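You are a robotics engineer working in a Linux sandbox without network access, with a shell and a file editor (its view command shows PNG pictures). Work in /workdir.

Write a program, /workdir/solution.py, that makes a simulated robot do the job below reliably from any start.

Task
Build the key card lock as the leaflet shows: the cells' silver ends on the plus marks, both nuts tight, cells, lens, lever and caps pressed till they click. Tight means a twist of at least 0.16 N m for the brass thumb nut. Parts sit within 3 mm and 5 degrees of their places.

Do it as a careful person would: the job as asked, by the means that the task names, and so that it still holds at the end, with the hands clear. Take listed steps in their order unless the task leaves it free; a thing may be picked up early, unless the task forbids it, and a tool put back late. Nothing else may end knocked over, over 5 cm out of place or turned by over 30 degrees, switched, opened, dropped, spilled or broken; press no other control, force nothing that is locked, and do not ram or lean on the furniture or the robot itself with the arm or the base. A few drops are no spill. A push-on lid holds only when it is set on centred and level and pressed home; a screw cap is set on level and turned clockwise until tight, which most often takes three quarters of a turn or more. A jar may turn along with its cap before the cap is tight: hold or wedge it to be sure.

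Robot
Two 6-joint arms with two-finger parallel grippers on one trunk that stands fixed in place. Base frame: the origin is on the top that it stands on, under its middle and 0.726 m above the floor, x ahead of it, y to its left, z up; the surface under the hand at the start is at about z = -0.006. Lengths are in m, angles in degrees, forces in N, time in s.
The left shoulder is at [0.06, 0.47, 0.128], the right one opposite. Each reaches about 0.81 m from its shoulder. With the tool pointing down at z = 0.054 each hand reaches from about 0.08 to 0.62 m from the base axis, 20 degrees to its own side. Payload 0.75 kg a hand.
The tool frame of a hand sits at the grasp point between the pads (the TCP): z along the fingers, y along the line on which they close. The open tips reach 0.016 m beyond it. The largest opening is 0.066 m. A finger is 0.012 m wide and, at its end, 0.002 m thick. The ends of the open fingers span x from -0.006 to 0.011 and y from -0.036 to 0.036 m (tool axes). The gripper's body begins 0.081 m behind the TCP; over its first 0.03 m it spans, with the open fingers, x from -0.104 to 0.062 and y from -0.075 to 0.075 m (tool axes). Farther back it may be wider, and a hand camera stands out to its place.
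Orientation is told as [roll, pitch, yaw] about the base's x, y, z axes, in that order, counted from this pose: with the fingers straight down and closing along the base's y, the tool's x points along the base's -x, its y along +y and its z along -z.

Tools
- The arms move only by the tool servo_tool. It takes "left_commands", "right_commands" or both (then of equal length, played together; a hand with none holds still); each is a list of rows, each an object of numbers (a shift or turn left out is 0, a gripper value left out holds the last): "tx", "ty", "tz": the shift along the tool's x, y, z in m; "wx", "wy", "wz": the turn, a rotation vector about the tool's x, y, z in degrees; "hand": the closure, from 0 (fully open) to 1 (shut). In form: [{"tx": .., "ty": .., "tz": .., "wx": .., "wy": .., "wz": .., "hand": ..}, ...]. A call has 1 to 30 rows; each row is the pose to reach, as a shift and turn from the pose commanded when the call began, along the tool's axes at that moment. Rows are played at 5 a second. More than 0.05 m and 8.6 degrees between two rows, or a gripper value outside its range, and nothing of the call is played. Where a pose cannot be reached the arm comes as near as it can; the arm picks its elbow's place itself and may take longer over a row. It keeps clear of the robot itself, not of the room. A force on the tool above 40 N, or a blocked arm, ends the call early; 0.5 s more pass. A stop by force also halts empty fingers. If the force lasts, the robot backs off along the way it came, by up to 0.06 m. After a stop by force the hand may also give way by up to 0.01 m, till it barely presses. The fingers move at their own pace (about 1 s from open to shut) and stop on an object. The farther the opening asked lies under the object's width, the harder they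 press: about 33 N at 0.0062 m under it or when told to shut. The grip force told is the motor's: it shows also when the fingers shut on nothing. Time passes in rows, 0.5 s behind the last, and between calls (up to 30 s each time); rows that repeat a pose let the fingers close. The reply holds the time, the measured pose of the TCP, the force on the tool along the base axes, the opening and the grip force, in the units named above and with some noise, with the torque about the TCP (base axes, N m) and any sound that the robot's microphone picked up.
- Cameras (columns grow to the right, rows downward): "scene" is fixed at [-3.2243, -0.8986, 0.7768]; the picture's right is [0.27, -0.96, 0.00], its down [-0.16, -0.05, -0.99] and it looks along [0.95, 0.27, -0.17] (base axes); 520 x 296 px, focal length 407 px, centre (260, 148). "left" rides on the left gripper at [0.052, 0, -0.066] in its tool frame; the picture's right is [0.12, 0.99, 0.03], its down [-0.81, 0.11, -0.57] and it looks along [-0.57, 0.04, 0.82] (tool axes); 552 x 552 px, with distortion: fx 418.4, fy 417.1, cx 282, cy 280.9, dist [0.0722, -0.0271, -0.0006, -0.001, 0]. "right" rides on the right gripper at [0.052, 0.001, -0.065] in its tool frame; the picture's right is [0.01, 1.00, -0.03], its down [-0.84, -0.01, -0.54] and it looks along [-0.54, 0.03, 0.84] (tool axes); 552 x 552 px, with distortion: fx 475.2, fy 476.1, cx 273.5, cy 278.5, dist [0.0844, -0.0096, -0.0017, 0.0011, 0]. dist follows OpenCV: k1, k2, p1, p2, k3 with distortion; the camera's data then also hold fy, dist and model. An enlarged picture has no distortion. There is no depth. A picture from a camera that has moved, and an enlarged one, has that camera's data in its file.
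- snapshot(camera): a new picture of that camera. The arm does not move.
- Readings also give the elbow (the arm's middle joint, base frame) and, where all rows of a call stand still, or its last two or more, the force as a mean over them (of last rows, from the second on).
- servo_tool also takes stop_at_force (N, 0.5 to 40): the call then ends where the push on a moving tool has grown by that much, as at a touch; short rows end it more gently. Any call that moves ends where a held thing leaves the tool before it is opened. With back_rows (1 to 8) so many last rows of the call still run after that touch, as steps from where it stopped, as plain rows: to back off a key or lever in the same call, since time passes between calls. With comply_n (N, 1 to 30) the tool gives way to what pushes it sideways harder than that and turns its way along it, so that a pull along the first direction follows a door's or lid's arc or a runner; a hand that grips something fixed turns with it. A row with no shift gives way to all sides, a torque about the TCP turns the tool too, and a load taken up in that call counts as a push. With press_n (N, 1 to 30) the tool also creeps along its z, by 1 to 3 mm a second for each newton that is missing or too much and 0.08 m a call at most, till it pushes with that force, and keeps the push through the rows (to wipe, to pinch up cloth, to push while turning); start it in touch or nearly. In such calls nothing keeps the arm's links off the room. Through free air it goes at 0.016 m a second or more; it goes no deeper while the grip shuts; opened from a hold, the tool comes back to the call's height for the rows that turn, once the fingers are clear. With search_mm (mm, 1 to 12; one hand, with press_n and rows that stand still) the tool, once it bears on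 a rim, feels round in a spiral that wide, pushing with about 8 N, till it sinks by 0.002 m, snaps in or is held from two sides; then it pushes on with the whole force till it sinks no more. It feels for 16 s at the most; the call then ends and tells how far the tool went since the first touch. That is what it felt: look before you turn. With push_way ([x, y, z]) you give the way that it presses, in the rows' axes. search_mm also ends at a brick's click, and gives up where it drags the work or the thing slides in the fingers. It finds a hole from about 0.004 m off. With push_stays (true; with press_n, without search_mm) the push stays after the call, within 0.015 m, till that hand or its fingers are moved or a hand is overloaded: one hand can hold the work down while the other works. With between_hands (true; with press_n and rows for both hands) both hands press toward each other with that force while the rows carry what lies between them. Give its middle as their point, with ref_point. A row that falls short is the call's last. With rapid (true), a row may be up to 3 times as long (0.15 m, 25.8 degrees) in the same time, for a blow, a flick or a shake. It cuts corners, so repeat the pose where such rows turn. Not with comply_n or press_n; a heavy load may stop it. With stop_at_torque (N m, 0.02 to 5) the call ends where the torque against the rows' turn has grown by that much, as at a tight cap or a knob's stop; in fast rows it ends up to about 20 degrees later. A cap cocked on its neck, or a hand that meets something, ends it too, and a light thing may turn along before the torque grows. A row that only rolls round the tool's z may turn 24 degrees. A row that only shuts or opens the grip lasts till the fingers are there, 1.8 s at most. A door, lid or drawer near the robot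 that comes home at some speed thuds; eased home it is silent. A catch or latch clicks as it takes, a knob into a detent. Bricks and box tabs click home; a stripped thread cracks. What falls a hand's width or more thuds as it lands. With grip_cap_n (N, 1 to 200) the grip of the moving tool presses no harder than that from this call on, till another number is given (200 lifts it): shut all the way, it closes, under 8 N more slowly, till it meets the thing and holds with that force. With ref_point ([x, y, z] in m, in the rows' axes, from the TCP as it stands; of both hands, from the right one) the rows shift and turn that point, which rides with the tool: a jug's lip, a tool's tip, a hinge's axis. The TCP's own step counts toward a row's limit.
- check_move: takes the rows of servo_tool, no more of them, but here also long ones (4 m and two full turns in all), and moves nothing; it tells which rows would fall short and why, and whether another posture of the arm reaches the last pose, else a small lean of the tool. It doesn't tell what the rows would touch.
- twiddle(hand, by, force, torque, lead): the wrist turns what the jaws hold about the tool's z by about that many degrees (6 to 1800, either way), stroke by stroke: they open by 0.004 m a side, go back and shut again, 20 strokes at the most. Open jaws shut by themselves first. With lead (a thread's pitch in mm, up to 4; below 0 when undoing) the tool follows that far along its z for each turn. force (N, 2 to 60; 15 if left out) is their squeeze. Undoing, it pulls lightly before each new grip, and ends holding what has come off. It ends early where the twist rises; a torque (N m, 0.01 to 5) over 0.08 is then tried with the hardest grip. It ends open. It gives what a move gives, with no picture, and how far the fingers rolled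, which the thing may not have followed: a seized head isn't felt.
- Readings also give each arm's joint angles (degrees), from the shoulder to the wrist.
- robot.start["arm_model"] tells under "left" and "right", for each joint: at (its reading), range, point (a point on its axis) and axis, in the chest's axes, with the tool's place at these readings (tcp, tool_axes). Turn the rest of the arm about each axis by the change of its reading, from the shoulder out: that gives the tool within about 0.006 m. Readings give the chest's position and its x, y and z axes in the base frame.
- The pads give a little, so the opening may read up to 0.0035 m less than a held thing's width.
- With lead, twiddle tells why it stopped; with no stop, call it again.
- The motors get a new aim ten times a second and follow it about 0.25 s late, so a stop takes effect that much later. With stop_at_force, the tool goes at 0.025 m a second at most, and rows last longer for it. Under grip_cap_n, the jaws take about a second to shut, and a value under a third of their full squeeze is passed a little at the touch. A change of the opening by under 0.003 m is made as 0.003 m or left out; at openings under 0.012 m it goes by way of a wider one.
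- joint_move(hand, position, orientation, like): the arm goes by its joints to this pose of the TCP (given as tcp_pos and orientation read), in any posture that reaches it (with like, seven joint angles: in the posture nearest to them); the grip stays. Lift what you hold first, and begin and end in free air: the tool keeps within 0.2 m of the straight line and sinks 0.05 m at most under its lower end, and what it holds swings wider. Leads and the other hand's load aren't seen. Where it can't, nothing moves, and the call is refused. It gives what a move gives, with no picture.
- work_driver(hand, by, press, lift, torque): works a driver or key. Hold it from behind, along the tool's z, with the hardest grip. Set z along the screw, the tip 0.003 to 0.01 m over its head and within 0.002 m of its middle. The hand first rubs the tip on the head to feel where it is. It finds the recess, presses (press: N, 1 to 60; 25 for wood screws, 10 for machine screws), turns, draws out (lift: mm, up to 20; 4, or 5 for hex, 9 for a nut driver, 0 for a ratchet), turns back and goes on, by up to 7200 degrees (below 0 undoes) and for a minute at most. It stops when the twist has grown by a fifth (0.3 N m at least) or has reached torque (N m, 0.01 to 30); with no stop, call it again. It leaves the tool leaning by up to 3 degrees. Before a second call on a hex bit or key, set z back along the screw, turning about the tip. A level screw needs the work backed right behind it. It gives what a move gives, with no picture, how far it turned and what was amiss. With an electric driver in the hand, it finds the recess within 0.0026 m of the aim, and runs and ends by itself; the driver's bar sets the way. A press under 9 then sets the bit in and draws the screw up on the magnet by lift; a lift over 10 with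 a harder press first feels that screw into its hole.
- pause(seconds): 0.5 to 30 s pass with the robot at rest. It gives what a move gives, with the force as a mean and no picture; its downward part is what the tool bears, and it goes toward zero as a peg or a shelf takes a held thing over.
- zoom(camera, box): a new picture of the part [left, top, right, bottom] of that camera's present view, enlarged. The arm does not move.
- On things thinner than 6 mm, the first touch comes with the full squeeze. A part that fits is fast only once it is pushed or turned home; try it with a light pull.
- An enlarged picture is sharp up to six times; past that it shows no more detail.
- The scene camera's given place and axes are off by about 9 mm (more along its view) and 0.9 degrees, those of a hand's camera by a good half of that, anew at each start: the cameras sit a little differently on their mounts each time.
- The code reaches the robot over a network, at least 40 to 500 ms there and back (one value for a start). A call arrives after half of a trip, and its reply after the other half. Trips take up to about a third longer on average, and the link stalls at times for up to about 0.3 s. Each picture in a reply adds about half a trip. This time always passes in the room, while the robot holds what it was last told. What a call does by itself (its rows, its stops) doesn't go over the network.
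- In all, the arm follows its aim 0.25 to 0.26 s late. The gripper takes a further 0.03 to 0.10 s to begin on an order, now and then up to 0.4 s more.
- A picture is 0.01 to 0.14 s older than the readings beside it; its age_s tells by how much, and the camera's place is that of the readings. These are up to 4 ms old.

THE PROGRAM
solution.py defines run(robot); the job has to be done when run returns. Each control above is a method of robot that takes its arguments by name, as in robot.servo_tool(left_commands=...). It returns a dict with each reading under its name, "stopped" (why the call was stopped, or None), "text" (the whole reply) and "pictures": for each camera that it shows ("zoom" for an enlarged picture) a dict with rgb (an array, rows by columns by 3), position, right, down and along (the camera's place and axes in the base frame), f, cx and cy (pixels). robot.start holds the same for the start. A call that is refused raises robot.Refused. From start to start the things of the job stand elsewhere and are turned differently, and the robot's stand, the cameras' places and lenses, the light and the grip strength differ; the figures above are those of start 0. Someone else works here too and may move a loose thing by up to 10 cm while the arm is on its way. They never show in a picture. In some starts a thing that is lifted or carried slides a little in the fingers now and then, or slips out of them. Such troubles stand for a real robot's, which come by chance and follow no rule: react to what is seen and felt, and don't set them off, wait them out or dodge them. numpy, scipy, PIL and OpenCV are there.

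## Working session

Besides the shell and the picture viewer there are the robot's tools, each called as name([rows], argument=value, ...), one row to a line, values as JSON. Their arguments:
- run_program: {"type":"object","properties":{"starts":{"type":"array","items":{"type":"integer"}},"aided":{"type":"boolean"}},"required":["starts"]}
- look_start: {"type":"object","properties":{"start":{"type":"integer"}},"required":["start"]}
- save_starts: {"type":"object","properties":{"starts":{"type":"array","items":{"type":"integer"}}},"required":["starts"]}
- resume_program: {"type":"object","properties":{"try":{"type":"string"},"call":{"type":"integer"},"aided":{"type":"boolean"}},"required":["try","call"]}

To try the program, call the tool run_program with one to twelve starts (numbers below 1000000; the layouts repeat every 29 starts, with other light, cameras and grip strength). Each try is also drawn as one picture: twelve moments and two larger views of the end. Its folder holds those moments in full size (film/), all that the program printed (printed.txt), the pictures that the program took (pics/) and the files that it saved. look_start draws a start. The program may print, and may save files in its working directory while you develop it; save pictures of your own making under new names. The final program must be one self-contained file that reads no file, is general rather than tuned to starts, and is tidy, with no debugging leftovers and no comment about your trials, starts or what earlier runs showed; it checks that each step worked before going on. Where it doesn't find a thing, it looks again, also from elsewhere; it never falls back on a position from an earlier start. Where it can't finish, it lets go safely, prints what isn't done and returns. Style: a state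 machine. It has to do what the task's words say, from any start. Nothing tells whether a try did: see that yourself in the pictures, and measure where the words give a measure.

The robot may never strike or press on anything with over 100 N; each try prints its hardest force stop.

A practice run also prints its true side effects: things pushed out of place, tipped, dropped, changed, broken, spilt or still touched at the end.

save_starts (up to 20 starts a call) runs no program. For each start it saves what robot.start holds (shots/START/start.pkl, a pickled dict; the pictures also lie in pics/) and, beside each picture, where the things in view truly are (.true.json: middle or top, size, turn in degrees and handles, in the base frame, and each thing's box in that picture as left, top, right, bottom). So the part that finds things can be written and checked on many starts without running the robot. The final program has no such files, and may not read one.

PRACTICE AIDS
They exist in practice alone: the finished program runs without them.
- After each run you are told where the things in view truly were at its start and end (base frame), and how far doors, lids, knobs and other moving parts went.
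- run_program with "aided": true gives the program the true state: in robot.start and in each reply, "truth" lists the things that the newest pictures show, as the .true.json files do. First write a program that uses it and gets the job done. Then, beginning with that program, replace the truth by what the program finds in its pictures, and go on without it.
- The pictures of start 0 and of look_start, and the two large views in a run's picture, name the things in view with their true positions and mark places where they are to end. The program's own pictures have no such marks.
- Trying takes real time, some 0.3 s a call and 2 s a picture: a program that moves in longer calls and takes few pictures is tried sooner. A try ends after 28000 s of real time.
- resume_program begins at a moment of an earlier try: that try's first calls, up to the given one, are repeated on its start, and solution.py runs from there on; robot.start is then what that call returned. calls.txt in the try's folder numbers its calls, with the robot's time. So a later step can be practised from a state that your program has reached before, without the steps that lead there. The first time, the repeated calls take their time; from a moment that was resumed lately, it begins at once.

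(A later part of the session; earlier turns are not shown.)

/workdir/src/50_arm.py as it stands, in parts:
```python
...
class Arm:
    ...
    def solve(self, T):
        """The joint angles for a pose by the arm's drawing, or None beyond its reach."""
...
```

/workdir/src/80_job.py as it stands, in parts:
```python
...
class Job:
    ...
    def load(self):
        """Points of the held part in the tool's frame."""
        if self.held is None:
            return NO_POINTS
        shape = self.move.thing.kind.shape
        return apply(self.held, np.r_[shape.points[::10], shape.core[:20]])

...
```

```bash
cd /workdir/dev; cat > t_chk3.py <<'E'
from lib import *
import collections
D=[d for k in (0,1) for d in pickle.load(open(f'/workdir/view/chk{k}.pkl','rb')) if d['truth'] is not None]
def old(d):
    s=max(x[0] for x in d['single']); F=[(x[1],np.eye(3)-.97*np.outer(g,g)) for x,g in zip(d['single'],d['sights']) if x[0]>.65*s]
    if not F: return s,np.zeros(6)
    return s,np.r_[np.linalg.solve(sum(A for _,A in F)+.04*np.eye(3),sum(A@x[:3] for x,A in F)),min((x[3:] for x,_ in F),key=norm)]
def new(d): return max(d['joint'],key=first)
R=collections.defaultdict(list)
for d in D:
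    t=d['truth']; row=[]
    for f in (old,new):
        s,e=f(d); row+=[norm(e[:3]),norm(e[3:5])-t[3],e[5]-t[4]]
    good=norm(t[:3])<4 and t[3]<3 and abs(t[4])<3
    if good: R[d['kind']].append(row)
    (s0,e0),(s1,e1)=old(d),new(d)
    if not good or norm(e1[:3])>1.9 or norm(e1[3:])>2.8: print(d['a'],d['n'],d['kind'],'true',t.round(0),'old %.2f %.1f %.1f'%(s0,norm(e0[:3]),norm(e0[3:])),'new %.2f'%s1,e1.round(1))
for k,v in R.items():
    v=np.abs(v); print(f'{k:13}',len(v),'rms',np.sqrt((v**2).mean(0)).round(1),'max',v.max(0).round(1))
E
python t_chk3.py | sed 's/  */ /g'
```

```text
36_127 0 lever true [13. 1. -1. 0. 16.] old 0.65 13.6 15.9 new 0.63 [13.9 2.1 0.5 -0.2 0.6 16.1]
36_127 5 lever true [13. 1. -1. 0. 16.] old 0.67 13.8 16.0 new 0.61 [14. 2. 0.3 0.1 0.9 16.4]
36_127 9 lever true [13. 1. -1. 0. 16.] old 0.71 13.7 16.2 new 0.65 [13.9 2. 0.3 -0.2 0.2 16. ]
39_130 173 cell true [ 3. -3. -1. 0. -1.] old 0.83 0.5 0.7 new 0.71 [-0.3 0.1 -0.4 0. 0.5 0.2]
39_130 219 cell true [ 3. -4. 0. 0. -1.] old 0.81 0.9 0.9 new 0.74 [-0.1 0.1 1. 0. 1.2 0.1]
39_130 253 hub true [ 2. -5. -0. 0. 0.] old 0.77 0.5 0.6 new 0.75 [-0.1 0.5 -0.3 0.8 -0.6 0.3]
39_130 279 motor true [ 2. -4. -1. 0. -1.] old 0.70 0.3 1.2 new 0.67 [-0.3 0.1 -0.2 1.4 0.4 -0.6]
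39_130 333 spring ring true [ 2. -5. -1. 0. 0.] old 0.79 1.3 0.5 new 0.68 [-0.8 -1.2 0.4 1.1 0.1 0. ]
39_130 362 coil true [ 4. -4. -0. 0. 0.] old 0.77 1.7 0.7 new 0.70 [ 1.6 -0.3 0.5 2.5 -0.1 0. ]
39_130 387 key cylinder true [ 3. -5. -1. 0. -2.] old 0.78 0.4 1.3 new 0.76 [ 0.3 0.3 -0.2 0.7 0.1 -0.5]
39_130 416 spindle true [ 3. -5. -2. 0. 0.] old 0.79 1.7 1.1 new 0.74 [ 0.9 -0.9 -1.8 -0. 0. 0.3]
39_130 449 cover true [ 1. -4. -1. 0. -1.] old 0.80 1.8 0.3 new 0.70 [-1.4 -0.2 1.2 0.6 0.2 0. ]
39_130 608 nut true [ 2. -6. -1. 0. 0.] old 0.69 0.5 0.4 new 0.62 [ 0.3 0.7 -0.1 0.7 -0.2 -0. ]
39_130 700 keyhole cap true [ 2. -6. 0. 0. 0.] old 0.76 0.1 0.0 new 0.73 [-0. -0.1 0.1 -0.1 0.2 -0. ]
39_130 731 lens true [ 2. -4. -0. 0. 0.] old 0.70 0.4 0.1 new 0.70 [-0.2 -0.2 0.4 -0.2 0.1 -0. ]
39_132 116 cell true [ 2. 5. -2. 0. -1.] old 0.69 0.2 0.8 new 0.64 [-0.2 0.1 0.1 0. 0.4 -0.8]
39_132 147 cell true [ 2. 5. -3. 0. 0.] old 0.68 0.3 0.3 new 0.65 [-0.1 0.2 -0.3 0. 0.3 0.3]
39_132 171 cell true [ 2. 5. -2. 0. -1.] old 0.69 0.2 1.0 new 0.66 [-0. 0.1 -0.4 -0. 0.9 -0.6]
39_132 202 cell true [ 2. 5. -2. 0. 0.] old 0.69 0.3 0.3 new 0.65 [-0.1 0.1 0.3 0. 0.8 0. ]
39_132 227 hub true [ 3. 5. -3. 0. 0.] old 0.71 0.5 0.5 new 0.69 [ 0.4 -0.3 -0.1 0.3 -0.6 -1. ]
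39_132 256 motor true [ 3. 5. -2. 0. -1.] old 0.73 0.3 0.7 new 0.68 [ 0.2 -0. -0.3 1.2 0.8 -0.1]
39_132 281 board true [ 2. 5. -2. 0. -1.] old 0.68 0.4 0.2 new 0.59 [-0. 0.4 0.2 0.1 -0. -0. ]
39_132 312 spring ring true [ 3. 5. -2. 0. 0.] old 0.71 1.2 0.6 new 0.65 [ 0.9 -0.9 0.3 1.4 -0.7 0. ]
39_132 347 coil true [ 1. 5. -2. 0. 0.] old 0.75 1.1 0.9 new 0.65 [-0.9 0.8 0.4 3. 0.5 -0. ]
39_132 379 key cylinder true [ 3. 5. -2. 0. 18.] old 0.68 0.5 18.5 new 0.68 [-0.3 -0.2 -0.1 1.1 -0.7 17.9]
39_132 406 spindle true [ 2. 5. -4. 0. -1.] old 0.69 1.4 0.6 new 0.64 [-0.2 0.1 -1.9 0.4 0.1 -1.1]
39_132 441 cover true [ 2. 5. -1. 0. 0.] old 0.88 0.6 0.3 new 0.62 [-0.1 0.4 0.1 0.8 0.1 0.1]
39_132 543 nut true [ 2. 5. -1. 0. 0.] old 0.65 0.6 0.1 new 0.60 [-0.4 -0.3 0.4 -0.7 -1.1 0. ]
39_132 637 nut true [ 3. 5. -1. 0. 0.] old 0.62 0.4 0.2 new 0.60 [-0.5 0.3 -0.2 2.2 1.1 -0. ]
39_132 708 lever true [ 5. 5. -2. 0. 1.] old 0.66 1.6 1.9 new 0.59 [ 1.6 0.1 -0.2 0.7 0.2 1.8]
39_132 736 keyhole cap true [ 3. 5. -2. 0. 0.] old 0.62 0.7 0.4 new 0.61 [-0.1 -0.1 0.7 -0.3 -0.6 0. ]
39_132 769 lens true [ 3. 5. -2. 0. 0.] old 0.70 1.8 0.1 new 0.44 [-2. 0.8 0.5 -0. -0.5 0. ]
39_134 446 spindle true [ 1. -0. -4. 0. 2.] old 0.68 1.7 1.5 new 0.67 [ 0.6 -0.1 -2.1 -0.1 -0. 1.4]
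39_136 154 cell true [-0. -2. 1. 0. 1.] old 0.63 1.8 0.4 new 0.54 [-0.2 0.1 1.9 -0. 0.7 0.4]
39_136 216 cell true [ 0. -2. 1. 0. 1.] old 0.66 1.4 1.4 new 0.62 [ 0. -0.2 1.6 0. 3.5 1. ]
39_136 244 hub true [-1. -0. -1. 0. 4.] old 0.73 0.3 1.5 new 0.67 [-0.2 0.1 -0.4 1.4 -1. 3.2]
39_136 376 coil true [-0. -1. -1. 0. 0.] old 0.76 0.9 1.5 new 0.61 [ 0.6 0.2 0.3 4.3 0.6 -0. ]
39_136 403 key cylinder true [ 0. 1. -1. 0. 1.] old 0.67 0.6 1.1 new 0.65 [ 0. -0.2 -0.1 1.2 -2.7 1.4]
39_136 431 spindle true [ 1. -0. -3. 0. 1.] old 0.68 1.4 1.1 new 0.62 [ 0.7 -0.3 -1.8 1.1 -0.5 -1.2]
41_131 28 spindle true [-1. 2. -4. 0. 1.] old 0.63 1.6 1.5 new 0.61 [ 0.1 0.1 -2.1 0.5 0.1 0.8]
43_137 115 cell true [-3. 7. -1. 0. -0.] old 0.68 0.6 0.4 new 0.59 [-0.4 0.5 -0.1 0. 0. -0.7]
43_137 172 cell true [-2. 7. -1. 0. 1.] old 0.70 0.8 0.3 new 0.62 [-0.3 -0.1 0.8 0. 0.9 -0. ]
43_137 199 cell true [-2. 7. -1. 0. -0.] old 0.68 0.5 1.3 new 0.62 [-0.2 -0.1 0.5 0. 1.1 -1. ]
43_137 259 cell true [-2. 7. -1. 0. -0.] old 0.71 0.6 1.1 new 0.61 [-0.2 0.2 0.5 0. 2.2 -0.4]
43_137 336 hub true [-2. 8. -2. 0. -0.] old 0.72 0.3 0.9 new 0.72 [ 0. 0.3 -0.2 0.5 -0.8 -0.9]
43_137 432 motor true [-3. 8. -1. 0. 1.] old 0.68 0.6 1.2 new 0.62 [-0.3 -0.3 -0.3 1.7 -1.2 0.2]
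43_137 461 board true [-3. 8. -1. 0. 1.] old 0.59 0.3 0.4 new 0.52 [-0.2 0.2 -0. 0.4 0.1 0.3]
43_137 521 spring ring true [-0. 9. -1. 0. 0.] old 0.75 1.1 0.5 new 0.58 [ 1.2 -0. 0.1 1.8 -0.6 -0. ]
43_137 597 coil true [-3. 9. -2. 0. 0.] old 0.67 1.3 1.2 new 0.58 [-0.7 0.5 0.7 2.4 -0.6 -0. ]
43_137 629 key cylinder true [-1. 9. -1. 0. 1.] old 0.75 0.4 0.4 new 0.68 [ 0.2 -0. -0.3 1.1 0.6 -0.7]
43_139 122 cell true [-1. 5. -2. 0. -1.] old 0.63 0.7 1.4 new 0.59 [-0.4 -0.2 0.6 -0. 1.8 -0.7]
43_139 184 cell true [-1. 4. -1. 0. -0.] old 0.60 1.6 0.1 new 0.52 [-0.2 -0. 1.7 0. 0.4 0. ]
43_139 212 cell true [-0. 4. -1. 0. -1.] old 0.63 1.5 0.5 new 0.54 [-0.3 -0.3 1.6 -0. 1.8 -0.6]
43_139 239 cell true [-0. 4. -2. 0. -1.] old 0.62 0.4 1.5 new 0.55 [-0. 0.3 -0.3 -0. 1.5 -1. ]
43_139 384 board true [-1. 4. -2. 0. -0.] old 0.59 0.6 0.5 new 0.53 [-0.1 0.4 -0.2 -0.3 0.2 0.6]
43_139 415 spring ring true [ 2. 3. -2. 0. 0.] old 0.79 1.1 0.6 new 0.63 [ 1.1 0.1 -0. 1.7 -0.3 -0. ]
43_139 537 key cylinder true [ 1. 3. -2. 180. 7.] old 0.63 0.6 0.4 new 0.56 [ 0.3 0.4 -0.8 0.8 -0.7 -0.2]
43_139 595 spindle true [ 1. 3. -4. 0. 1.] old 0.72 1.3 0.7 new 0.68 [ 0.1 0.6 -1.7 1. 0.3 1.5]
45_139 76 cover true [-1. 3. -1. 0. -0.] old 0.86 1.5 0.4 new 0.58 [-1.8 -0.3 -0.5 1.3 0.4 0.2]
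46_142 130 cell true [ 4. 0. -2. 0. -0.] old 0.74 1.0 1.0 new 0.66 [-0.4 0.2 1.1 -0. 0.8 0.4]
46_142 160 cell true [ 4. 1. -2. 0. -0.] old 0.75 0.6 1.0 new 0.67 [-0.2 -0. 0.7 -0. 0.8 0.5]
46_142 188 cell true [ 4. 0. -2. 0. -0.] old 0.76 0.6 1.2 new 0.66 [-0.2 -0. 0.7 -0. 1.4 0.1]
46_142 234 cell true [ 4. -0. -2. 0. -0.] old 0.76 0.4 0.8 new 0.67 [-0.1 -0. 0.5 0. 1. 0.3]
46_142 262 hub true [ 4. -0. -2. 0. -1.] old 0.77 0.5 1.1 new 0.73 [ 0.4 0.3 -0.1 0.4 -0.5 -1.5]
46_142 292 motor true [ 5. -0. -2. 0. -0.] old 0.61 0.5 1.2 new 0.62 [ 0.2 0.5 -0.3 1.6 1. 0.1]
46_142 324 board true [ 5. -0. -3. 0. -0.] old 0.57 0.8 0.9 new 0.54 [ 0.8 0.2 0.2 -0.1 0.3 1. ]
46_142 353 spring ring true [ 3. -0. -3. 0. 0.] old 0.79 1.2 0.5 new 0.63 [-1.3 -0.4 0.4 1.5 0.6 -0. ]
46_142 384 coil true [ 4. 1. -2. 0. 0.] old 0.79 0.8 0.9 new 0.67 [ 0.1 1.1 0.2 2.3 0.2 -0. ]
46_142 409 key cylinder true [ 5. -0. -3. 0. -1.] old 0.67 0.5 0.3 new 0.68 [ 0.2 0.4 -0.4 0.9 -0.1 -0.4]
46_142 434 spindle true [ 5. -1. -4. 0. -0.] old 0.73 1.5 1.0 new 0.72 [ 0.4 -0.5 -1.7 0.5 0. -0.2]
46_142 469 cover true [ 3. -1. -2. 0. -0.] old 0.78 1.3 0.6 new 0.68 [-1.5 -0.3 0.4 0.7 0.4 0.1]
46_142 554 nut true [ 4. 1. -2. 0. 0.] old 0.60 1.2 0.2 new 0.41 [-0.1 0. 1.1 0.5 0.5 -0. ]
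46_142 621 nut true [ 5. -1. -2. 0. 0.] old 0.64 0.8 0.7 new 0.60 [ 0.7 0.8 -0.3 0.9 0.3 0. ]
46_142 720 keyhole cap true [ 4. -1. -2. 0. 0.] old 0.71 0.4 0.1 new 0.68 [-0.2 -0.3 0.1 -0.2 -0.1 -0. ]
46_144 114 cell true [-4. -2. -2. 0. 1.] old 0.73 0.3 0.7 new 0.70 [-0.2 0.2 -0.1 -0. 0.8 -0.4]
46_144 140 cell true [-3. -3. -2. 0. 1.] old 0.74 0.4 0.6 new 0.72 [-0.3 -0.2 0.5 -0. 1.5 0.4]
46_144 166 cell true [-4. -2. -2. 0. 2.] old 0.72 0.3 0.7 new 0.68 [-0.2 0.1 -0.2 -0. -0.5 0.5]
46_144 197 cell true [-3. -2. -1. 0. 1.] old 0.75 0.8 1.0 new 0.73 [-0.1 0. 0.9 0. 1.1 0.2]
46_144 221 hub true [-3. 1. -2. 0. 1.] old 0.77 0.4 0.6 new 0.74 [-0.4 -0. -0.2 -0.4 -1.1 -0.3]
46_144 245 motor true [-4. -0. -2. 0. 1.] old 0.72 0.5 0.7 new 0.65 [-0.3 0.5 -0.2 1.5 -0.9 0.2]
46_144 274 board true [-4. -1. -2. 0. 1.] old 0.69 0.6 0.4 new 0.64 [-0.3 -0.6 0.2 0.1 0.2 0.4]
46_144 357 coil true [-4. -1. -2. 0. 0.] old 0.75 1.5 1.1 new 0.62 [-0.9 -0.9 0.7 2.4 -1.3 0. ]
46_144 410 spindle true [-3. 1. -3. 0. 0.] old 0.65 1.6 1.7 new 0.62 [ 0.4 0.2 -1.9 0.9 0.9 -0.1]
46_144 456 cover true [-4. -2. -2. 0. 1.] old 0.89 2.0 0.2 new 0.62 [-1.4 -1.2 1.2 0.1 -0. 0.3]
46_144 540 nut true [-4. -4. -2. 0. 0.] old 0.61 1.0 0.4 new 0.60 [-0.6 0.3 0.8 0.5 -0.3 -0. ]
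46_144 744 keyhole cap true [-4. 1. -2. 0. 0.] old 0.67 0.3 0.3 new 0.62 [-0.3 -0.1 0.2 0.4 0.8 -0. ]
46_144 777 lens true [-4. -1. -1. 0. 0.] old 0.73 1.1 0.1 new 0.65 [-0.5 -0.4 1. -0.4 0.6 0. ]
46_144 808 lever cap true [-5. 0. -1. 0. 0.] old 0.60 0.6 0.9 new 0.52 [ 0.4 -0.7 0.6 -2.5 0. -0. ]
46_146 352 coil true [ 1. -0. -1. 0. 0.] old 0.67 0.9 1.9 new 0.58 [ 0.4 -0.1 0.6 3. 2. 0. ]
46_146 376 key cylinder true [ 0. 2. -2. 0. 1.] old 0.62 0.5 1.0 new 0.64 [-0.2 -0.7 -0.2 -2.1 -1.2 1.4]
46_146 400 spindle true [ 1. 1. -3. 0. 1.] old 0.60 1.4 0.6 new 0.56 [-0.2 0.3 -2. 0.9 0.4 1. ]
46_148 122 cell true [-3. -3. -1. 0. 1.] old 0.63 0.5 0.1 new 0.61 [-0.5 0.1 -0.1 -0. -0.3 -0.2]
46_148 380 coil true [-1. -1. -0. 0. 0.] old 0.62 1.5 0.8 new 0.53 [ 1.7 -0.1 0.4 2.2 -2.6 -0. ]
46_148 410 key cylinder true [-5. 0. 2. 22. 1.] old 0.26 5.5 1.0 new 0.21 [ 0.5 0.5 5.8 3.4 1.2 -1.8]
46_148 415 key cylinder true [-5. 0. 2. 22. 1.] old 0.31 0.2 0.4 new 0.20 [-1. 0.2 -1.2 1.1 2. -1. ]
46_148 483 spindle true [-1. -1. -3. 0. 0.] old 0.68 1.6 0.5 new 0.65 [ 0.5 -0.5 -2. 0.3 0.1 0. ]
46_148 515 cover true [-1. -2. -1. 0. 0.] old 0.79 1.1 0.6 new 0.56 [ 0.7 -0.6 2.1 0.3 -0.5 -0. ]
46_148 641 nut true [-3. -4. -1. 0. 0.] old 0.54 1.1 1.3 new 0.45 [-0.3 0.7 0.5 0.3 -1.8 0. ]
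47_150 122 cell true [-2. -5. -1. 0. -0.] old 0.72 0.8 1.1 new 0.66 [-0.4 0.2 0.8 0. 1.1 -0.3]
47_150 147 cell true [-2. -6. -2. 0. -0.] old 0.74 0.3 0.8 new 0.65 [-0.2 0.1 0.1 0. 1.2 -0.2]
47_150 174 cell true [-2. -5. -1. 0. 1.] old 0.73 0.5 0.4 new 0.63 [-0.2 0.1 0.5 -0. -0. 0.4]
47_150 214 cell true [-1. -5. -1. 0. 1.] old 0.77 0.3 0.8 new 0.69 [-0.3 0.1 0.3 0. 1.6 0.4]
47_150 241 hub true [-0. -4. -2. 0. -0.] old 0.74 0.4 0.6 new 0.73 [ 0.3 -0.1 -0.2 -0.1 -0.9 -1.5]
47_150 267 motor true [-1. -4. -2. 0. 1.] old 0.62 0.4 1.2 new 0.58 [-0. -0.2 -0.4 1.3 1.2 -0.1]
47_150 297 board true [-1. -5. -1. 0. 1.] old 0.67 0.2 1.0 new 0.64 [-0.1 -0.2 0.2 0.3 0.3 1. ]
47_150 326 spring ring true [-1. -4. -2. 0. 0.] old 0.76 0.7 0.3 new 0.62 [-0.2 -0.6 0.1 1.1 0. 0. ]
47_150 358 coil true [-1. -4. -2. 0. 0.] old 0.75 0.7 0.7 new 0.61 [ 0.3 0.4 0.4 1.7 0.5 -0. ]
47_150 414 spindle true [-1. -3. -4. 0. 2.] old 0.66 1.4 1.5 new 0.64 [ 0.4 -0.1 -1.9 0. -0.4 0.7]
47_150 484 cover true [-3. -5. -1. 0. 1.] old 0.79 1.5 0.2 new 0.60 [-1.9 -0.6 0.8 0.6 0.5 -0. ]
47_150 603 nut true [-2. -6. -1. 0. 0.] old 0.60 1.2 0.5 new 0.53 [-0.6 0.8 0.5 0.8 0.1 -0. ]
47_150 894 keyhole cap true [-2. -4. -1. 0. 0.] old 0.64 0.2 0.3 new 0.62 [-0.1 -0.2 -0.1 -0.5 -0. -0. ]
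47_150 923 lens true [-2. -6. -1. 0. 0.] old 0.66 0.4 0.1 new 0.64 [-0.3 -0.1 0.2 -0.2 0. 0. ]
47_152 117 cell true [-4. 0. -1. 0. 0.] old 0.77 0.3 0.9 new 0.71 [-0.3 0.2 -0. 0. -0.3 -0.9]
47_152 144 cell true [-4. -1. -1. 0. 0.] old 0.75 0.3 1.2 new 0.70 [-0.2 -0.3 0.2 0. 0.8 -0.5]
47_154 114 cell true [ 2. -1. -1. 0. -1.] old 0.58 1.0 1.2 new 0.50 [-0.4 0.1 1. -0. 3. -0.2]
47_154 235 hub true [ 3. -2. -1. 0. 0.] old 0.66 0.5 0.6 new 0.63 [ 0. 0.3 -0.5 1.3 -0.8 0.3]
47_154 327 spring ring true [ 4. -3. -1. 0. 0.] old 0.69 0.9 0.3 new 0.59 [ 0.8 -0.2 -0. 1.7 -0.5 0. ]
47_154 388 key cylinder true [ 3. -3. -1. 0. -3.] old 0.58 0.5 0.7 new 0.58 [ 0.3 0.1 -0.4 1.1 -2.8 -1.3]
47_154 416 spindle true [ 4. -3. -2. 0. -2.] old 0.62 1.5 1.3 new 0.58 [ 0.5 -0.3 -1.9 0.4 0.1 -1.6]
47_154 490 cover true [ 4. -2. -0. 0. -1.] old 0.70 1.0 0.6 new 0.61 [-0.4 -0.3 1.2 1.3 0.5 0.1]
47_154 805 lever true [ 4. -3. -1. 0. 0.] old 0.55 0.8 1.0 new 0.47 [ 0.9 -0.4 0.8 -0.4 -0.6 0.7]
47_154 925 keyhole cap true [ 4. -3. 0. 0. 0.] old 0.57 0.7 1.0 new 0.55 [ 0.3 -0.1 0.7 0.5 -1.2 -0. ]
47_154 995 lens true [ 3. -2. -0. 0. 0.] old 0.59 1.8 0.2 new 0.36 [-1.3 1. -0.9 4.6 3.9 -0. ]
47_154 1058 lever cap true [ 4. -3. -0. 0. 0.] old 0.60 0.6 0.6 new 0.54 [ 0.2 -0. 0.8 -0.9 0.2 -0. ]
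51_164 384 coil true [ 1. 1. -0. 0. 0.] old 0.78 1.1 0.0 new 0.71 [ 0.6 1. 0.5 2.9 -0. -0. ]
51_164 442 spindle true [ 2. 1. -3. 0. 1.] old 0.80 1.5 0.8 new 0.74 [ 0.6 -0.5 -1.9 -0.1 -0.3 -0.5]
51_164 631 nut true [ 1. 2. -0. 0. 0.] old 0.66 1.0 0.5 new 0.61 [-1. 0.9 0.3 2.5 1.3 0. ]
51_168 117 cell true [-0. 5. -1. 0. -1.] old 0.70 0.4 0.8 new 0.65 [-0.3 -0.2 0.4 -0. 1.4 -0.5]
51_168 147 cell true [-0. 5. -1. 0. -0.] old 0.76 0.6 0.3 new 0.65 [-0.3 -0.2 0.4 -0. 1. 0.3]
51_168 175 cell true [-0. 4. -2. 0. -1.] old 0.70 0.4 0.6 new 0.62 [-0.3 0.1 -0.2 -0. 0.3 -0.6]
51_168 204 cell true [-0. 4. -2. 0. -1.] old 0.72 0.4 0.4 new 0.63 [-0.2 0.2 -0.2 -0. -0.2 -0.8]
51_168 297 board true [-1. 4. -1. 0. -0.] old 0.70 0.3 0.5 new 0.65 [-0.2 -0.1 0.3 -0. 0.4 0.4]
51_168 351 coil true [-1. 4. -1. 0. 0.] old 0.79 0.9 1.6 new 0.70 [-0.3 0.2 0.7 2.8 -0.7 -0. ]
51_168 380 key cylinder true [ 0. 2. -1. 0. 4.] old 0.64 0.4 3.6 new 0.65 [ 0.2 0.2 -0.5 -0.6 -2.4 3.7]
51_168 408 spindle true [ 0. 3. -3. 0. 1.] old 0.65 1.3 1.1 new 0.59 [ 0.8 0.9 -2. -0.3 -0.2 -0.6]
51_168 443 cover true [-1. 3. -1. 0. -0.] old 0.85 1.9 0.7 new 0.72 [-1.6 -1.1 1.5 -0. 0. 0. ]
51_168 520 nut true [-0. 5. -1. 0. 0.] old 0.64 1.5 0.4 new 0.58 [-0.7 -0.7 0.9 0.4 -0.3 0. ]
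51_168 661 lever true [-3. 3. -0. 0. -1.] old 0.59 1.3 1.2 new 0.51 [-1. 0.9 -1.3 1.3 0.5 -0.8]
51_171 116 cell true [ 4. 0. -2. 0. -1.] old 0.72 0.3 0.7 new 0.68 [-0.3 0.1 0.1 0. 0.8 -0.4]
51_171 145 cell true [ 4. 1. -2. 0. 0.] old 0.76 0.4 0.4 new 0.66 [-0.2 -0.1 0. -0. 0.5 0.4]
51_171 179 cell true [ 4. 0. -2. 0. -1.] old 0.77 0.4 0.5 new 0.69 [-0.2 0. -0.4 -0. -0.1 -0.6]
51_171 208 cell true [ 4. -0. -2. 0. 0.] old 0.75 0.4 0.2 new 0.66 [-0.2 0.1 -0.2 -0. -0.1 0.2]
51_171 239 hub true [ 5. -0. -1. 0. 0.] old 0.78 0.6 0.7 new 0.75 [-0.1 0.5 -0.4 0.8 -0.5 -0.6]
51_171 265 motor true [ 4. -0. -1. 0. 0.] old 0.71 0.2 0.8 new 0.70 [-0.1 0.1 -0.2 1.2 1.3 -0.1]
51_171 293 board true [ 4. -0. -1. 0. -1.] old 0.60 0.5 0.4 new 0.62 [-0.6 -0.1 0.2 -0.1 0.4 -0.2]
51_171 322 spring ring true [ 4. -0. -2. 0. 0.] old 0.84 0.8 0.3 new 0.71 [-0.9 0.5 0.1 1.7 0.5 0. ]
51_171 367 coil true [ 4. -0. -1. 0. 0.] old 0.79 1.0 1.2 new 0.71 [-0.6 -0.2 0.7 2.7 0.6 0. ]
51_171 392 key cylinder true [ 5. -1. -2. 0. -1.] old 0.75 0.8 0.7 new 0.74 [ 0.6 -0.3 -0.5 1. -0.4 -0. ]
51_171 419 spindle true [ 5. -1. -3. 0. 0.] old 0.77 1.6 1.1 new 0.72 [ 0.7 -0.3 -1.9 0.1 0.1 0.5]
51_171 453 cover true [ 4. -1. -1. 0. 0.] old 0.81 1.2 0.6 new 0.65 [-1.7 -0. -0.2 0.7 0.6 0.1]
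51_171 595 nut true [ 6. -1. -1. 0. 0.] old 0.71 0.7 0.6 new 0.64 [ 0.5 0.7 -0.3 0.3 0.2 0. ]
51_174 117 cell true [-2. 6. -2. 0. -1.] old 0.75 0.4 0.8 new 0.74 [-0.3 0.1 -0.3 0. 0.3 0.4]
51_174 144 cell true [-2. 7. -2. 0. -1.] old 0.77 0.2 0.4 new 0.73 [-0.2 0.1 -0.1 -0. 0.1 0.1]
51_174 174 cell true [-2. 6. -2. 0. -1.] old 0.77 0.1 0.4 new 0.69 [-0.1 0. -0. -0. -0.7 -0.4]
51_174 204 cell true [-2. 6. -2. 0. -1.] old 0.79 0.4 0.6 new 0.73 [-0.1 0.1 -0.4 -0. 0.2 0.4]
< truncated lines 156-230 >
... 10. -2. 0. -0.] old 0.79 0.4 0.5 new 0.70 [-0.4 0. 0.4 0. 0.4 -0.2]
43_138 242 cell true [-1. 10. -2. 0. -0.] old 0.68 1.6 0.8 new 0.60 [-0. -0.1 1.6 0. 0.8 0.1]
43_138 282 cell true [-0. 10. -3. 0. -0.] old 0.66 0.2 1.1 new 0.63 [-0.2 -0.2 0.1 0. 1.4 -0.1]
43_138 362 cell true [-0. 9. -3. 0. -0.] old 0.67 0.3 0.5 new 0.62 [ 0. -0.2 -0.1 -0. -0.6 0.2]
43_138 496 hub true [ 0. 9. -3. 0. -0.] old 0.67 0.5 1.1 new 0.66 [-0.5 0.1 -0.2 1.1 -0.6 -0.5]
43_138 633 motor true [-1. 10. -2. 0. -0.] old 0.59 0.4 0.8 new 0.58 [-0.3 0.5 -0.3 1.6 0.9 0. ]
43_138 695 board true [-0. 9. -3. 0. 1.] old 0.68 0.8 0.8 new 0.61 [ 0.7 0.1 0.4 -0.1 0.4 0.7]
43_138 747 spring ring true [ 1. 9. -3. 0. 0.] old 0.77 0.8 0.2 new 0.62 [ 0.3 -0.7 0.1 1.7 -0.4 0. ]
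43_138 845 coil true [ 0. 8. -2. 0. 0.] old 0.72 1.0 1.8 new 0.57 [ 0.5 -0.3 0.6 3.3 1. -0. ]
43_138 934 key cylinder true [ 1. 9. -3. 0. 1.] old 0.65 0.3 0.4 new 0.62 [ 0.3 0. -0.4 1.1 -1.1 0. ]
43_138 979 spindle true [ 1. 9. -4. 0. -0.] old 0.70 1.3 0.9 new 0.65 [ 0.6 -0.2 -1.8 -0.1 0. 0.1]
43_138 1053 cover true [ 1. 10. -3. 0. -0.] old 0.90 1.0 0.3 new 0.67 [0.1 0.2 0.6 1.2 0.4 0.1]
43_140 117 cell true [-1. 4. -2. 0. 1.] old 0.77 0.3 0.5 new 0.66 [-0.2 -0.2 0.1 -0. 0.6 -0.2]
43_140 146 cell true [-1. 4. -2. 0. 1.] old 0.60 1.0 0.9 new 0.57 [-0.3 0. 1.1 -0. 1.3 0.5]
43_140 208 cell true [-0. 4. -2. 0. 1.] old 0.75 0.2 0.6 new 0.66 [-0.1 -0.2 -0.1 0. 0.6 0.7]
43_140 239 cell true [-1. 4. -2. 0. -0.] old 0.76 0.7 0.3 new 0.67 [-0.1 0.1 0.7 0. 1.3 -0.1]
43_140 264 hub true [ 1. 5. -2. 0. -1.] old 0.75 0.4 0.9 new 0.73 [ 0. 0.4 -0.3 0.9 -0.7 -1.8]
46_141 391 spring ring true [ 4. 2. -1. 0. 0.] old 0.76 1.0 0.2 new 0.64 [ 1. -0.1 -0. 1.6 -0.5 0. ]
46_141 479 spindle true [ 4. 2. -2. 0. 0.] old 0.69 1.5 1.4 new 0.68 [ 0.4 -0.1 -2. 0.4 -0.2 -0.9]
46_141 853 lens true [ 3. 2. -0. 0. 0.] old 0.68 3.1 0.2 new 0.37 [-5.5 0.3 0.9 -0.1 0.4 0. ]
46_143 115 cell true [-5. 3. -2. 0. 1.] old 0.66 0.4 0.6 new 0.63 [-0.3 0.3 0.1 -0. 0.8 0.3]
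46_143 143 cell true [-5. 3. -1. 0. 1.] old 0.72 1.1 0.5 new 0.61 [-0.3 -0.2 1.2 -0. 1.4 1. ]
46_143 171 cell true [-6. 3. -1. 0. 1.] old 0.67 0.6 1.0 new 0.65 [-0.2 0.2 0.6 0. 0.9 0.2]
46_143 219 cell true [-5. 3. -1. 0. 1.] old 0.66 0.8 0.8 new 0.59 [-0.2 -0. 0.9 0. 0.8 0.3]
46_143 247 hub true [-5. 5. -1. 0. 1.] old 0.69 0.5 0.8 new 0.67 [-0.4 0. -0.2 -0.5 -0.9 0. ]
46_143 272 motor true [-5. 4. -1. 0. 0.] old 0.49 0.6 1.5 new 0.51 [ 0.4 -0.3 -0.3 1.6 -1.6 0.4]
46_143 301 board true [-4. 4. -0. 0. 0.] old 0.59 0.3 0.6 new 0.52 [ 0.2 -0.2 -0.1 -0.4 0.1 -0.7]
46_143 333 spring ring true [-5. 4. -1. 0. 0.] old 0.67 1.2 0.2 new 0.54 [-1.2 -0.5 0.1 1.3 -0.8 0. ]
46_143 363 coil true [-3. 4. -1. 0. 0.] old 0.63 1.5 0.7 new 0.52 [ 1.4 0.1 0.5 1.6 -1.3 0. ]
46_143 389 key cylinder true [-5. 5. -1. 0. 1.] old 0.72 0.5 0.9 new 0.71 [-0.5 0.4 -0.7 1.2 0.6 1.7]
46_143 414 spindle true [-4. 5. -3. 0. 2.] old 0.72 1.3 2.2 new 0.67 [-0. 0.1 -1.8 -0.1 -0.2 3. ]
46_143 458 cover true [-6. 4. -1. 0. 0.] old 0.74 1.4 0.6 new 0.63 [-1. -0.6 0.1 1.3 0.3 0.1]
46_143 535 nut true [-5. 2. -1. 0. 0.] old 0.55 2.1 1.3 new 0.35 [-0.8 -1.4 0.6 0.4 1. 0. ]
46_143 554 nut true [-5. 2. -1. 0. 0.] old 0.54 1.3 0.6 new 0.54 [ 1.2 -1.2 0.5 0. -1.3 0. ]
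46_143 632 nut true [-5. 6. -1. 0. 0.] old 0.63 0.9 0.5 new 0.57 [ 0.9 -0.1 0.3 -0.2 0.8 0. ]
46_143 690 lever true [-5. 5. -1. 0. 0.] old 0.68 0.5 0.5 new 0.54 [ 0.1 0.6 -0.6 0.1 0.2 0.5]
46_143 721 keyhole cap true [-6. 5. -1. 0. 0.] old 0.54 0.4 0.3 new 0.52 [-0.2 -0.2 0.3 -0.5 0.4 -0. ]
46_143 750 lens true [-6. 4. -0. 0. 0.] old 0.62 1.2 0.1 new 0.56 [-0.7 0.2 1. -0.6 0.7 -0. ]
46_143 781 lever cap true [-5. 4. -0. 0. 0.] old 0.64 0.1 0.4 new 0.62 [ 0.1 0.1 0.1 -0.3 0.3 -0. ]
46_145 115 cell true [-1. 5. 0. 0. -1.] old 0.68 1.0 0.8 new 0.64 [-0.4 0.2 0.9 -0. 1.4 -0.4]
46_145 141 cell true [-2. 6. 0. 0. -1.] old 0.66 1.1 1.7 new 0.62 [-0.3 -0.1 1.4 0. 3.4 -0.5]
46_145 171 cell true [-2. 4. -1. 0. -0.] old 0.66 0.2 0.5 new 0.63 [-0.2 -0.1 0. -0. 1. -0.4]
46_145 199 cell true [-2. 5. -1. 0. 1.] old 0.70 0.3 0.5 new 0.62 [-0.3 -0. -0.1 -0. -0.2 0.4]
46_145 227 hub true [-1. 4. -1. 0. -0.] old 0.71 0.6 1.0 new 0.66 [ 0.6 0.2 -0.3 0.9 -0.8 -1. ]
46_145 256 motor true [-1. 4. -1. 0. -0.] old 0.73 0.3 1.0 new 0.69 [-0.2 0.2 -0.2 1.3 -0.8 -0.2]
46_145 282 board true [-2. 5. -1. 0. -0.] old 0.67 0.6 0.4 new 0.60 [-0.1 0.5 0.3 -0. 0.3 0.3]
46_145 311 spring ring true [-0. 5. -1. 0. 0.] old 0.83 0.9 0.4 new 0.76 [ 1. 0.2 -0. 1.8 -1.3 -0. ]
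46_145 342 coil true [-2. 5. -0. 0. 0.] old 0.75 0.7 1.6 new 0.63 [ 0.1 0. 0.6 3.2 -1.4 0. ]
46_145 444 key cylinder true [-2. 4. -1. 0. -1.] old 0.69 0.7 0.9 new 0.63 [-0.3 -1. 0.1 -2.4 -1.9 -0.3]
46_145 474 spindle true [-1. 3. -2. 0. -0.] old 0.56 1.4 1.1 new 0.51 [ 0.7 -0.5 -1.9 -0.3 -0.1 0.2]
46_145 512 cover true [-3. 4. -0. 0. -0.] old 0.84 1.8 0.6 new 0.60 [-1.8 -0.4 1.1 0.5 0.3 0.1]
46_145 602 nut true [-2. 5. -1. 0. 0.] old 0.60 1.8 0.4 new 0.44 [ 0.1 -0.3 1.7 0.8 0.1 -0. ]
46_145 808 lens true [-3. 3. -0. 0. 0.] old 0.65 1.1 0.4 new 0.61 [-0.5 -0.6 1.1 -1. 1.2 0. ]
46_145 835 lever cap true [-2. 3. -0. 0. 0.] old 0.66 0.3 0.3 new 0.58 [ 0.2 -0.1 0.2 -1.8 0.1 0. ]
46_147 114 cell true [ 6. 5. -2. 0. 0.] old 0.82 0.4 0.2 new 0.71 [-0.4 0.2 0.1 0. 0.1 -0.4]
46_147 143 cell true [ 6. 5. -2. 0. 0.] old 0.81 0.3 1.4 new 0.70 [-0.2 0.1 0.3 0. 1.9 0.4]
46_147 176 cell true [ 5. 5. -2. 0. -1.] old 0.82 0.4 0.6 new 0.69 [-0.2 -0.1 -0.3 -0. 0.8 -0.6]
46_147 211 cell true [ 6. 5. -0. 0. 1.] old 0.80 1.8 0.6 new 0.73 [-0.1 0. 2. -0. 0.1 0.6]
46_147 243 hub true [ 5. 6. -2. 0. -1.] old 0.76 0.5 0.5 new 0.73 [-0.3 0.3 -0.4 0.3 -0.9 -0.9]
46_147 268 motor true [ 6. 5. -2. 0. 0.] old 0.71 0.2 1.1 new 0.66 [ 0.3 0.2 -0.3 1.3 -0.2 -0.4]
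46_147 299 board true [ 6. 6. -2. 0. 0.] old 0.72 0.4 0.3 new 0.67 [ 0.2 0.1 0.3 0.1 0.3 -0. ]
46_147 329 spring ring true [ 6. 6. -2. 0. 0.] old 0.75 1.2 0.4 new 0.67 [ 1.3 -0.2 0.2 1.2 -0.1 0. ]
46_147 363 coil true [ 6. 6. -2. 0. 0.] old 0.78 0.8 1.1 new 0.69 [ 0.5 0.3 0.7 2.3 -1.5 0. ]
46_147 387 key cylinder true [ 5. 6. -3. 0. 0.] old 0.79 0.5 0.4 new 0.73 [-0.3 0.3 -0.5 0.5 -0. -0.6]
46_147 418 spindle true [ 6. 5. -4. 0. 0.] old 0.73 1.6 1.2 new 0.70 [ 0.5 -0.5 -1.9 0.4 0.1 0.2]
46_147 455 cover true [ 4. 5. -2. 0. 0.] old 0.81 1.6 0.4 new 0.64 [-1.8 0.1 0.9 1.2 0.4 0.1]
46_147 545 nut true [ 6. 5. -2. 0. 0.] old 0.62 1.0 0.5 new 0.56 [-0.3 0.9 0.1 0.9 -0.4 0. ]
46_147 628 nut true [ 5. 6. -2. 0. 0.] old 0.65 0.6 0.3 new 0.62 [ 0.6 0.3 -0.3 0.3 -0. -0. ]
46_147 701 lever true [ 5. 5. -2. 0. 1.] old 0.65 1.0 1.2 new 0.57 [ 0.9 -0.3 0.9 -0.8 -0.3 0.8]
46_147 730 keyhole cap true [ 5. 5. -2. 0. 0.] old 0.70 0.3 0.3 new 0.68 [-0.2 -0.2 0.2 -0.7 0.3 -0. ]
46_147 764 lens true [ 5. 5. -2. 0. 0.] old 0.73 0.7 0.5 new 0.68 [-0.4 0. 0.7 -0.2 0.4 -0. ]
47_149 114 cell true [-1. 5. -2. 0. 0.] old 0.79 0.2 1.4 new 0.72 [-0.3 0.1 0. 0. 1.5 -0.3]
47_149 142 cell true [-1. 6. -1. 0. 0.] old 0.77 0.9 0.6 new 0.71 [-0.2 0.1 1.1 0. 1.3 0.4]
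47_149 173 cell true [-0. 6. -2. 0. 0.] old 0.66 0.1 1.3 new 0.60 [-0. -0. 0.1 0. 0.1 -1.1]
47_149 208 cell true [-0. 6. 0. 0. 0.] old 0.66 1.4 0.6 new 0.65 [ 0.1 -0.3 1.5 -0. 3. -0.2]
47_149 232 hub true [ 1. 7. -1. 0. 0.] old 0.69 0.7 1.0 new 0.68 [ 0.6 0.4 -0.4 1.3 -1.3 -0.1]
47_149 276 motor true [ 0. 7. -1. 0. 0.] old 0.65 0.3 1.1 new 0.61 [ 0.3 0.3 -0.3 1.4 0.7 -0.2]
47_149 308 board true [-0. 6. -0. 0. 0.] old 0.70 0.6 0.3 new 0.57 [ 0.5 -0.3 0.2 0.1 -0.3 0.2]
47_149 419 spring ring true [ 0. 7. -1. 0. 0.] old 0.75 0.5 0.6 new 0.57 [ 0.3 0.2 0.3 1.6 -0.8 -0. ]
47_149 448 coil true [ 1. 6. -1. 0. 0.] old 0.70 1.3 0.5 new 0.59 [ 0.8 -0.3 0.3 3.3 0.7 0. ]
47_149 478 key cylinder true [-1. 7. -1. 0. -1.] old 0.66 0.4 1.3 new 0.65 [-0.2 0.4 -0.4 1.3 -1.3 -1.6]
47_149 503 spindle true [ 0. 7. -3. 0. 0.] old 0.56 1.2 0.8 new 0.53 [-0.1 0.5 -1.8 1.4 0.6 2.4]
47_151 120 cell true [ 0. 4. -3. 0. -1.] old 0.68 0.4 1.2 new 0.63 [-0.4 0.2 0.3 0. 1.3 -0.4]
47_151 152 cell true [-1. 4. -2. 0. -1.] old 0.65 1.5 0.9 new 0.62 [-0.2 -0.3 1.7 0. 1.6 -0.3]
47_151 187 cell true [-0. 3. -3. 0. 0.] old 0.76 0.4 0.8 new 0.63 [-0.2 0.1 -0.2 -0. 0.3 0.3]
47_151 273 motor true [ 1. 3. -3. 0. -1.] old 0.71 0.3 1.0 new 0.66 [-0.2 0.4 -0.1 1.8 -0.2 -0.1]
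47_151 300 board true [-0. 3. -3. 0. -1.] old 0.63 0.5 0.4 new 0.59 [-0.4 0.2 0.2 0.3 0.1 0.4]
47_151 332 spring ring true [ 2. 3. -3. 0. 0.] old 0.80 0.8 0.3 new 0.66 [ 0.8 -0.3 0.1 1.3 -0.1 -0. ]
47_151 365 coil true [-0. 3. -3. 0. 0.] old 0.75 1.2 1.8 new 0.64 [-0.7 0.1 0.6 3.1 -1. -0. ]
47_151 394 key cylinder true [ 2. 2. -4. 0. 0.] old 0.75 0.5 1.5 new 0.72 [ 0.3 0.1 -0.5 1. 0.5 1.5]
47_151 419 spindle true [ 2. 2. -5. 0. 0.] old 0.73 1.6 1.5 new 0.72 [ 0.4 -0.2 -1.9 0.5 0.5 1.3]
47_151 450 cover true [-1. 2. -2. 0. -1.] old 0.93 1.7 0.4 new 0.57 [-2.8 -0. -0.4 1.6 0.2 -0. ]
47_151 549 nut true [-1. 5. -2. 0. 0.] old 0.61 1.6 0.4 new 0.38 [-0.2 -1.3 1.6 -0.8 1.8 0. ]
47_153 146 cell true [-1. -4. -1. 0. 1.] old 0.77 0.9 0.5 new 0.71 [-0.2 0. 0.9 0. -1.2 -0.1]
47_153 396 coil true [-2. -2. -1. 0. 0.] old 0.78 0.7 1.4 new 0.68 [-0.3 0.5 0.4 3.1 -0.6 0. ]
47_153 450 spindle true [-1. -2. -4. 0. 0.] old 0.72 1.5 0.9 new 0.69 [-0.4 0.1 -2. 0.5 0.3 0.7]
48_147 8 cell true [ 6. 5. -2. 0. 0.] old 0.83 0.4 0.2 new 0.73 [-0.2 0.1 -0.4 -0. 0.4 0.3]
51_167 118 cell true [ 1. 7. -3. 0. -0.] old 0.68 0.2 0.9 new 0.63 [-0.2 0.2 0. 0. 0.3 -0.4]
51_167 147 cell true [ 1. 6. -3. 0. -0.] old 0.61 0.3 0.1 new 0.58 [-0.3 -0.1 0.4 -0. 0. 0.2]
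51_167 177 cell true [ 1. 7. -3. 0. -0.] old 0.66 0.2 0.2 new 0.64 [-0.2 0.1 -0.2 0. -0.1 -0.2]
51_167 205 cell true [ 1. 6. -3. 0. 1.] old 0.67 0.1 0.4 new 0.64 [ 0. 0. 0. 0. -0.4 0.7]
51_167 233 hub true [ 1. 6. -3. 0. -1.] old 0.73 0.5 1.1 new 0.72 [-0.4 0.1 -0.2 0.9 -0.9 -1.2]
51_167 262 motor true [ 1. 7. -2. 0. -0.] old 0.63 0.5 1.2 new 0.61 [ 0.3 -0. -0.2 1.3 1.1 0.5]
51_167 291 board true [ 1. 6. -3. 0. -1.] old 0.70 0.3 1.0 new 0.63 [-0.2 -0.2 0.3 0.2 0.2 -1.1]
51_167 340 spring ring true [ 1. 6. -3. 0. 0.] old 0.75 0.4 0.4 new 0.63 [ 0.4 0.1 0.1 1.6 -0.6 0. ]
51_167 368 coil true [ 2. 6. -2. 0. 0.] old 0.75 1.3 1.6 new 0.61 [ 0.9 -0.2 0.7 2.7 0.3 0. ]
51_167 411 key cylinder true [ 0. 6. -3. 0. -0.] old 0.73 0.6 1.2 new 0.66 [-0.4 -0.3 -0.1 1.1 -1.5 0.4]
51_167 440 spindle true [ 1. 6. -4. 0. 2.] old 0.70 1.3 0.8 new 0.66 [ 0.4 0.2 -1.8 1. -0.4 0.7]
51_167 476 cover true [ 2. 5. -3. 0. -0.] old 0.95 0.5 0.2 new 0.76 [-0. -0.5 0.7 0.3 0.1 -0. ]
51_167 556 nut true [ 0. 6. -3. 0. 0.] old 0.63 1.0 0.6 new 0.55 [-0.3 -0.3 0.7 0.7 -0.6 0. ]
51_167 639 nut true [ 1. 6. -3. 0. 0.] old 0.57 0.4 0.2 new 0.57 [-0.5 0.3 -0.1 1.6 1.4 -0. ]
51_167 721 lever true [ 1. 6. -2. 0. -0.] old 0.59 0.7 1.2 new 0.55 [ 0. 0. -0.2 0.7 -0.1 -0. ]
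51_167 770 keyhole cap true [ 1. 6. -2. 0. 0.] old 0.68 0.7 0.2 new 0.66 [ 0.2 -0.3 0.8 -0.6 -0.4 0. ]
51_167 805 lens true [ 1. 6. -2. 0. 0.] old 0.61 0.7 0.3 new 0.59 [-0.3 -0.1 0.8 -0.7 0.1 0. ]
51_167 839 lever cap true [ 1. 6. -2. 0. 0.] old 0.62 0.9 0.3 new 0.60 [ 0.2 -0.6 1. -0.8 0.3 -0. ]
51_170 154 cell true [ 3. 2. -2. 0. -0.] old 0.76 0.3 0.1 new 0.69 [-0.3 -0.1 0.1 -0. 0.4 0.1]
51_170 187 cell true [ 3. 1. -2. 0. -0.] old 0.76 0.3 0.4 new 0.71 [-0.3 -0. -0.1 -0. 0.8 0.1]
51_170 245 hub true [ 3. 1. -2. 0. -0.] old 0.73 0.4 0.5 new 0.72 [ 0.4 -0.1 -0.3 -0. -1. -0.4]
51_170 355 spring ring true [ 4. 0. -2. 0. 0.] old 0.78 0.9 0.6 new 0.64 [ 0.6 -0.8 0.1 1.4 -0.1 -0. ]
51_170 409 key cylinder true [ 3. 1. -2. 0. -0.] old 0.68 0.2 0.9 new 0.69 [ 0.2 -0.1 -0.1 -3.4 -1.5 -0.4]
51_170 434 spindle true [ 4. 1. -3. 0. -0.] old 0.64 1.3 0.7 new 0.63 [ 0.1 -0. -2. -0.2 0.3 0. ]
51_170 466 cover true [ 4. 0. -1. 0. -0.] old 0.78 1.0 0.7 new 0.68 [-0.4 -0.3 0.8 1.2 0.5 0. ]
51_170 706 lever true [ 5. 1. -2. 0. 1.] old 0.61 1.0 1.1 new 0.54 [ 0.8 0.3 -0.4 0.8 0.6 1. ]
51_173 116 cell true [-3. -3. -2. 0. 1.] old 0.70 0.5 0.1 new 0.67 [-0.4 0.3 -0.3 0. 0. -0.1]
51_173 146 cell true [-3. -3. -2. 0. 1.] old 0.71 0.5 0.4 new 0.66 [-0.2 -0.4 0.2 -0. 0.1 0.1]
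51_173 181 cell true [-4. -3. -2. 0. 1.] old 0.71 0.5 0.1 new 0.66 [-0.3 0.1 -0.4 -0. 0.1 0.4]
51_173 213 cell true [-3. -3. -2. 0. 1.] old 0.71 0.2 0.2 new 0.66 [-0.1 -0. 0.1 -0. 0.1 0.3]
51_173 350 coil true [-4. -2. -2. 0. 0.] old 0.69 1.4 2.1 new 0.61 [-0.9 -0.7 0.7 3.4 -1.1 0. ]
51_173 403 spindle true [-3. -0. -4. 0. 1.] old 0.73 1.5 1.0 new 0.69 [ 0.1 0.2 -1.9 0.2 0.3 0.7]
51_173 436 cover true [-4. -2. -2. 0. 1.] old 0.80 1.7 0.3 new 0.69 [-2. -0.5 0.4 0.7 0.2 0.1]
51_173 531 nut true [-4. -4. -2. 0. 0.] old 0.57 0.8 0.3 new 0.52 [ 0.7 0.5 0.2 1. 0. -0. ]
51_173 753 keyhole cap true [-4. 0. -2. 0. 0.] old 0.60 0.4 0.6 new 0.59 [-0.3 -0.2 0.2 0.5 0.1 0. ]
51_173 786 lens true [-4. -2. -1. 0. 0.] old 0.64 1.6 0.5 new 0.57 [-0.7 -0.4 1.5 -0.5 1.1 -0. ]
51_175 440 spindle true [ 1. -0. -3. 0. -0.] old 0.75 1.6 0.8 new 0.75 [ 0.2 -0.1 -2. 0.1 0.1 -0.2]
51_177 416 coil true [-1. -1. -1. 0. 0.] old 0.68 1.2 0.8 new 0.59 [ 1.3 0.5 0.6 2.1 -2.5 -0. ]
51_179 121 cell true [-2. -4. -3. 0. -0.] old 0.65 0.4 0.6 new 0.57 [-0.3 0.2 -0.1 0. 0.4 -0.7]
51_179 150 cell true [-2. -5. -3. 0. 1.] old 0.67 0.6 0.8 new 0.56 [-0.2 -0. 0.4 -0. 0.2 0.4]
51_179 181 cell true [-2. -4. -3. 0. 1.] old 0.66 0.9 0.4 new 0.55 [-0.2 0. -1. 0. -1.5 0.2]
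51_179 211 cell true [-1. -4. -3. 0. 1.] old 0.65 0.3 0.6 new 0.57 [-0.3 0.2 -0. -0. -0.5 0.3]
51_179 239 hub true [-1. -3. -2. 0. -0.] old 0.78 0.3 0.4 new 0.77 [ 0.1 0.1 -0.2 -0.1 -0.8 -1.4]
51_179 294 board true [-1. -4. -1. 0. 1.] old 0.59 0.7 0.4 new 0.51 [ 0.4 0.4 0.1 -0.3 0.2 0.2]
51_179 352 coil true [-1. -3. -2. 0. 0.] old 0.76 1.2 0.6 new 0.70 [0.6 1.2 0.5 3. 0.7 0. ]
51_179 403 spindle true [ 0. -3. -4. 0. 1.] old 0.81 1.6 1.1 new 0.75 [ 0.7 -0. -2. 0.3 -0.1 1. ]
51_179 437 cover true [-2. -4. -1. 0. 1.] old 0.82 1.4 0.8 new 0.66 [-1.4 -0.5 0.6 0.7 0.5 0. ]
51_179 520 nut true [-2. -5. -1. 0. 0.] old 0.57 1.3 0.5 new 0.42 [-0. 0. 1.3 0.1 0.3 -0. ]
51_179 786 lens true [-2. -4. -1. 0. 0.] old 0.70 0.5 0.1 new 0.68 [-0.2 -0.3 0.5 -0.3 -0. 0. ]
lever 13 rms [1.2 0.7 0.6 1.1 0.7 0.8] max [2.3 1.2 1.1 1.9 1.4 1.7]
cell 56 rms [0.7 0.6 0.8 0.8 1.2 0.7] max [1.8 2. 1.8 2. 3.5 1.3]
board 16 rms [0.6 0.5 0.6 0.6 0.7 0.6] max [1. 1. 1.2 0.9 1.9 1.2]
nut 32 rms [0.9 0.6 0. 1. 1.3 0. ] max [1.7 1.2 0. 1.8 2.9 0. ]
hub 14 rms [0.5 0.5 0.9 0.5 1. 1.1] max [0.6 1.1 1.4 0.7 1.7 2. ]
motor 18 rms [0.5 1. 0.7 0.6 1.6 0.8] max [0.8 1.5 1.6 1. 1.9 1.4]
spring ring 15 rms [1. 0.5 0. 1.1 1.6 0. ] max [1.4 0.7 0. 1.6 2. 0. ]
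coil 15 rms [1. 1.2 0. 1.1 3.1 0. ] max [1.5 2. 0. 1.8 4.4 0. ]
key cylinder 17 rms [0.5 0.6 0.7 0.6 1.9 0.6] max [0.7 1.1 2.3 0.8 3.7 1.4]
spindle 8 rms [1.5 0.9 0.8 1.9 0.7 1.2] max [1.7 1.1 1.6 2.2 1.2 2.5]
cover 14 rms [1.2 0.5 0.6 1.6 1.1 0.5] max [1.9 0.8 1. 2.8 1.7 1. ]
keyhole cap 16 rms [0.5 0.4 0. 0.6 0.8 0. ] max [1.1 1.2 0. 1.1 1.2 0. ]
lens 17 rms [1.1 0.3 0. 1.6 1.6 0. ] max [3.1 0.5 0. 5.6 6.1 0. ]
lever cap 7 rms [0.5 0.3 0. 0.7 0.9 0. ] max [0.9 0.4 0. 1.3 1.5 0. ]
```

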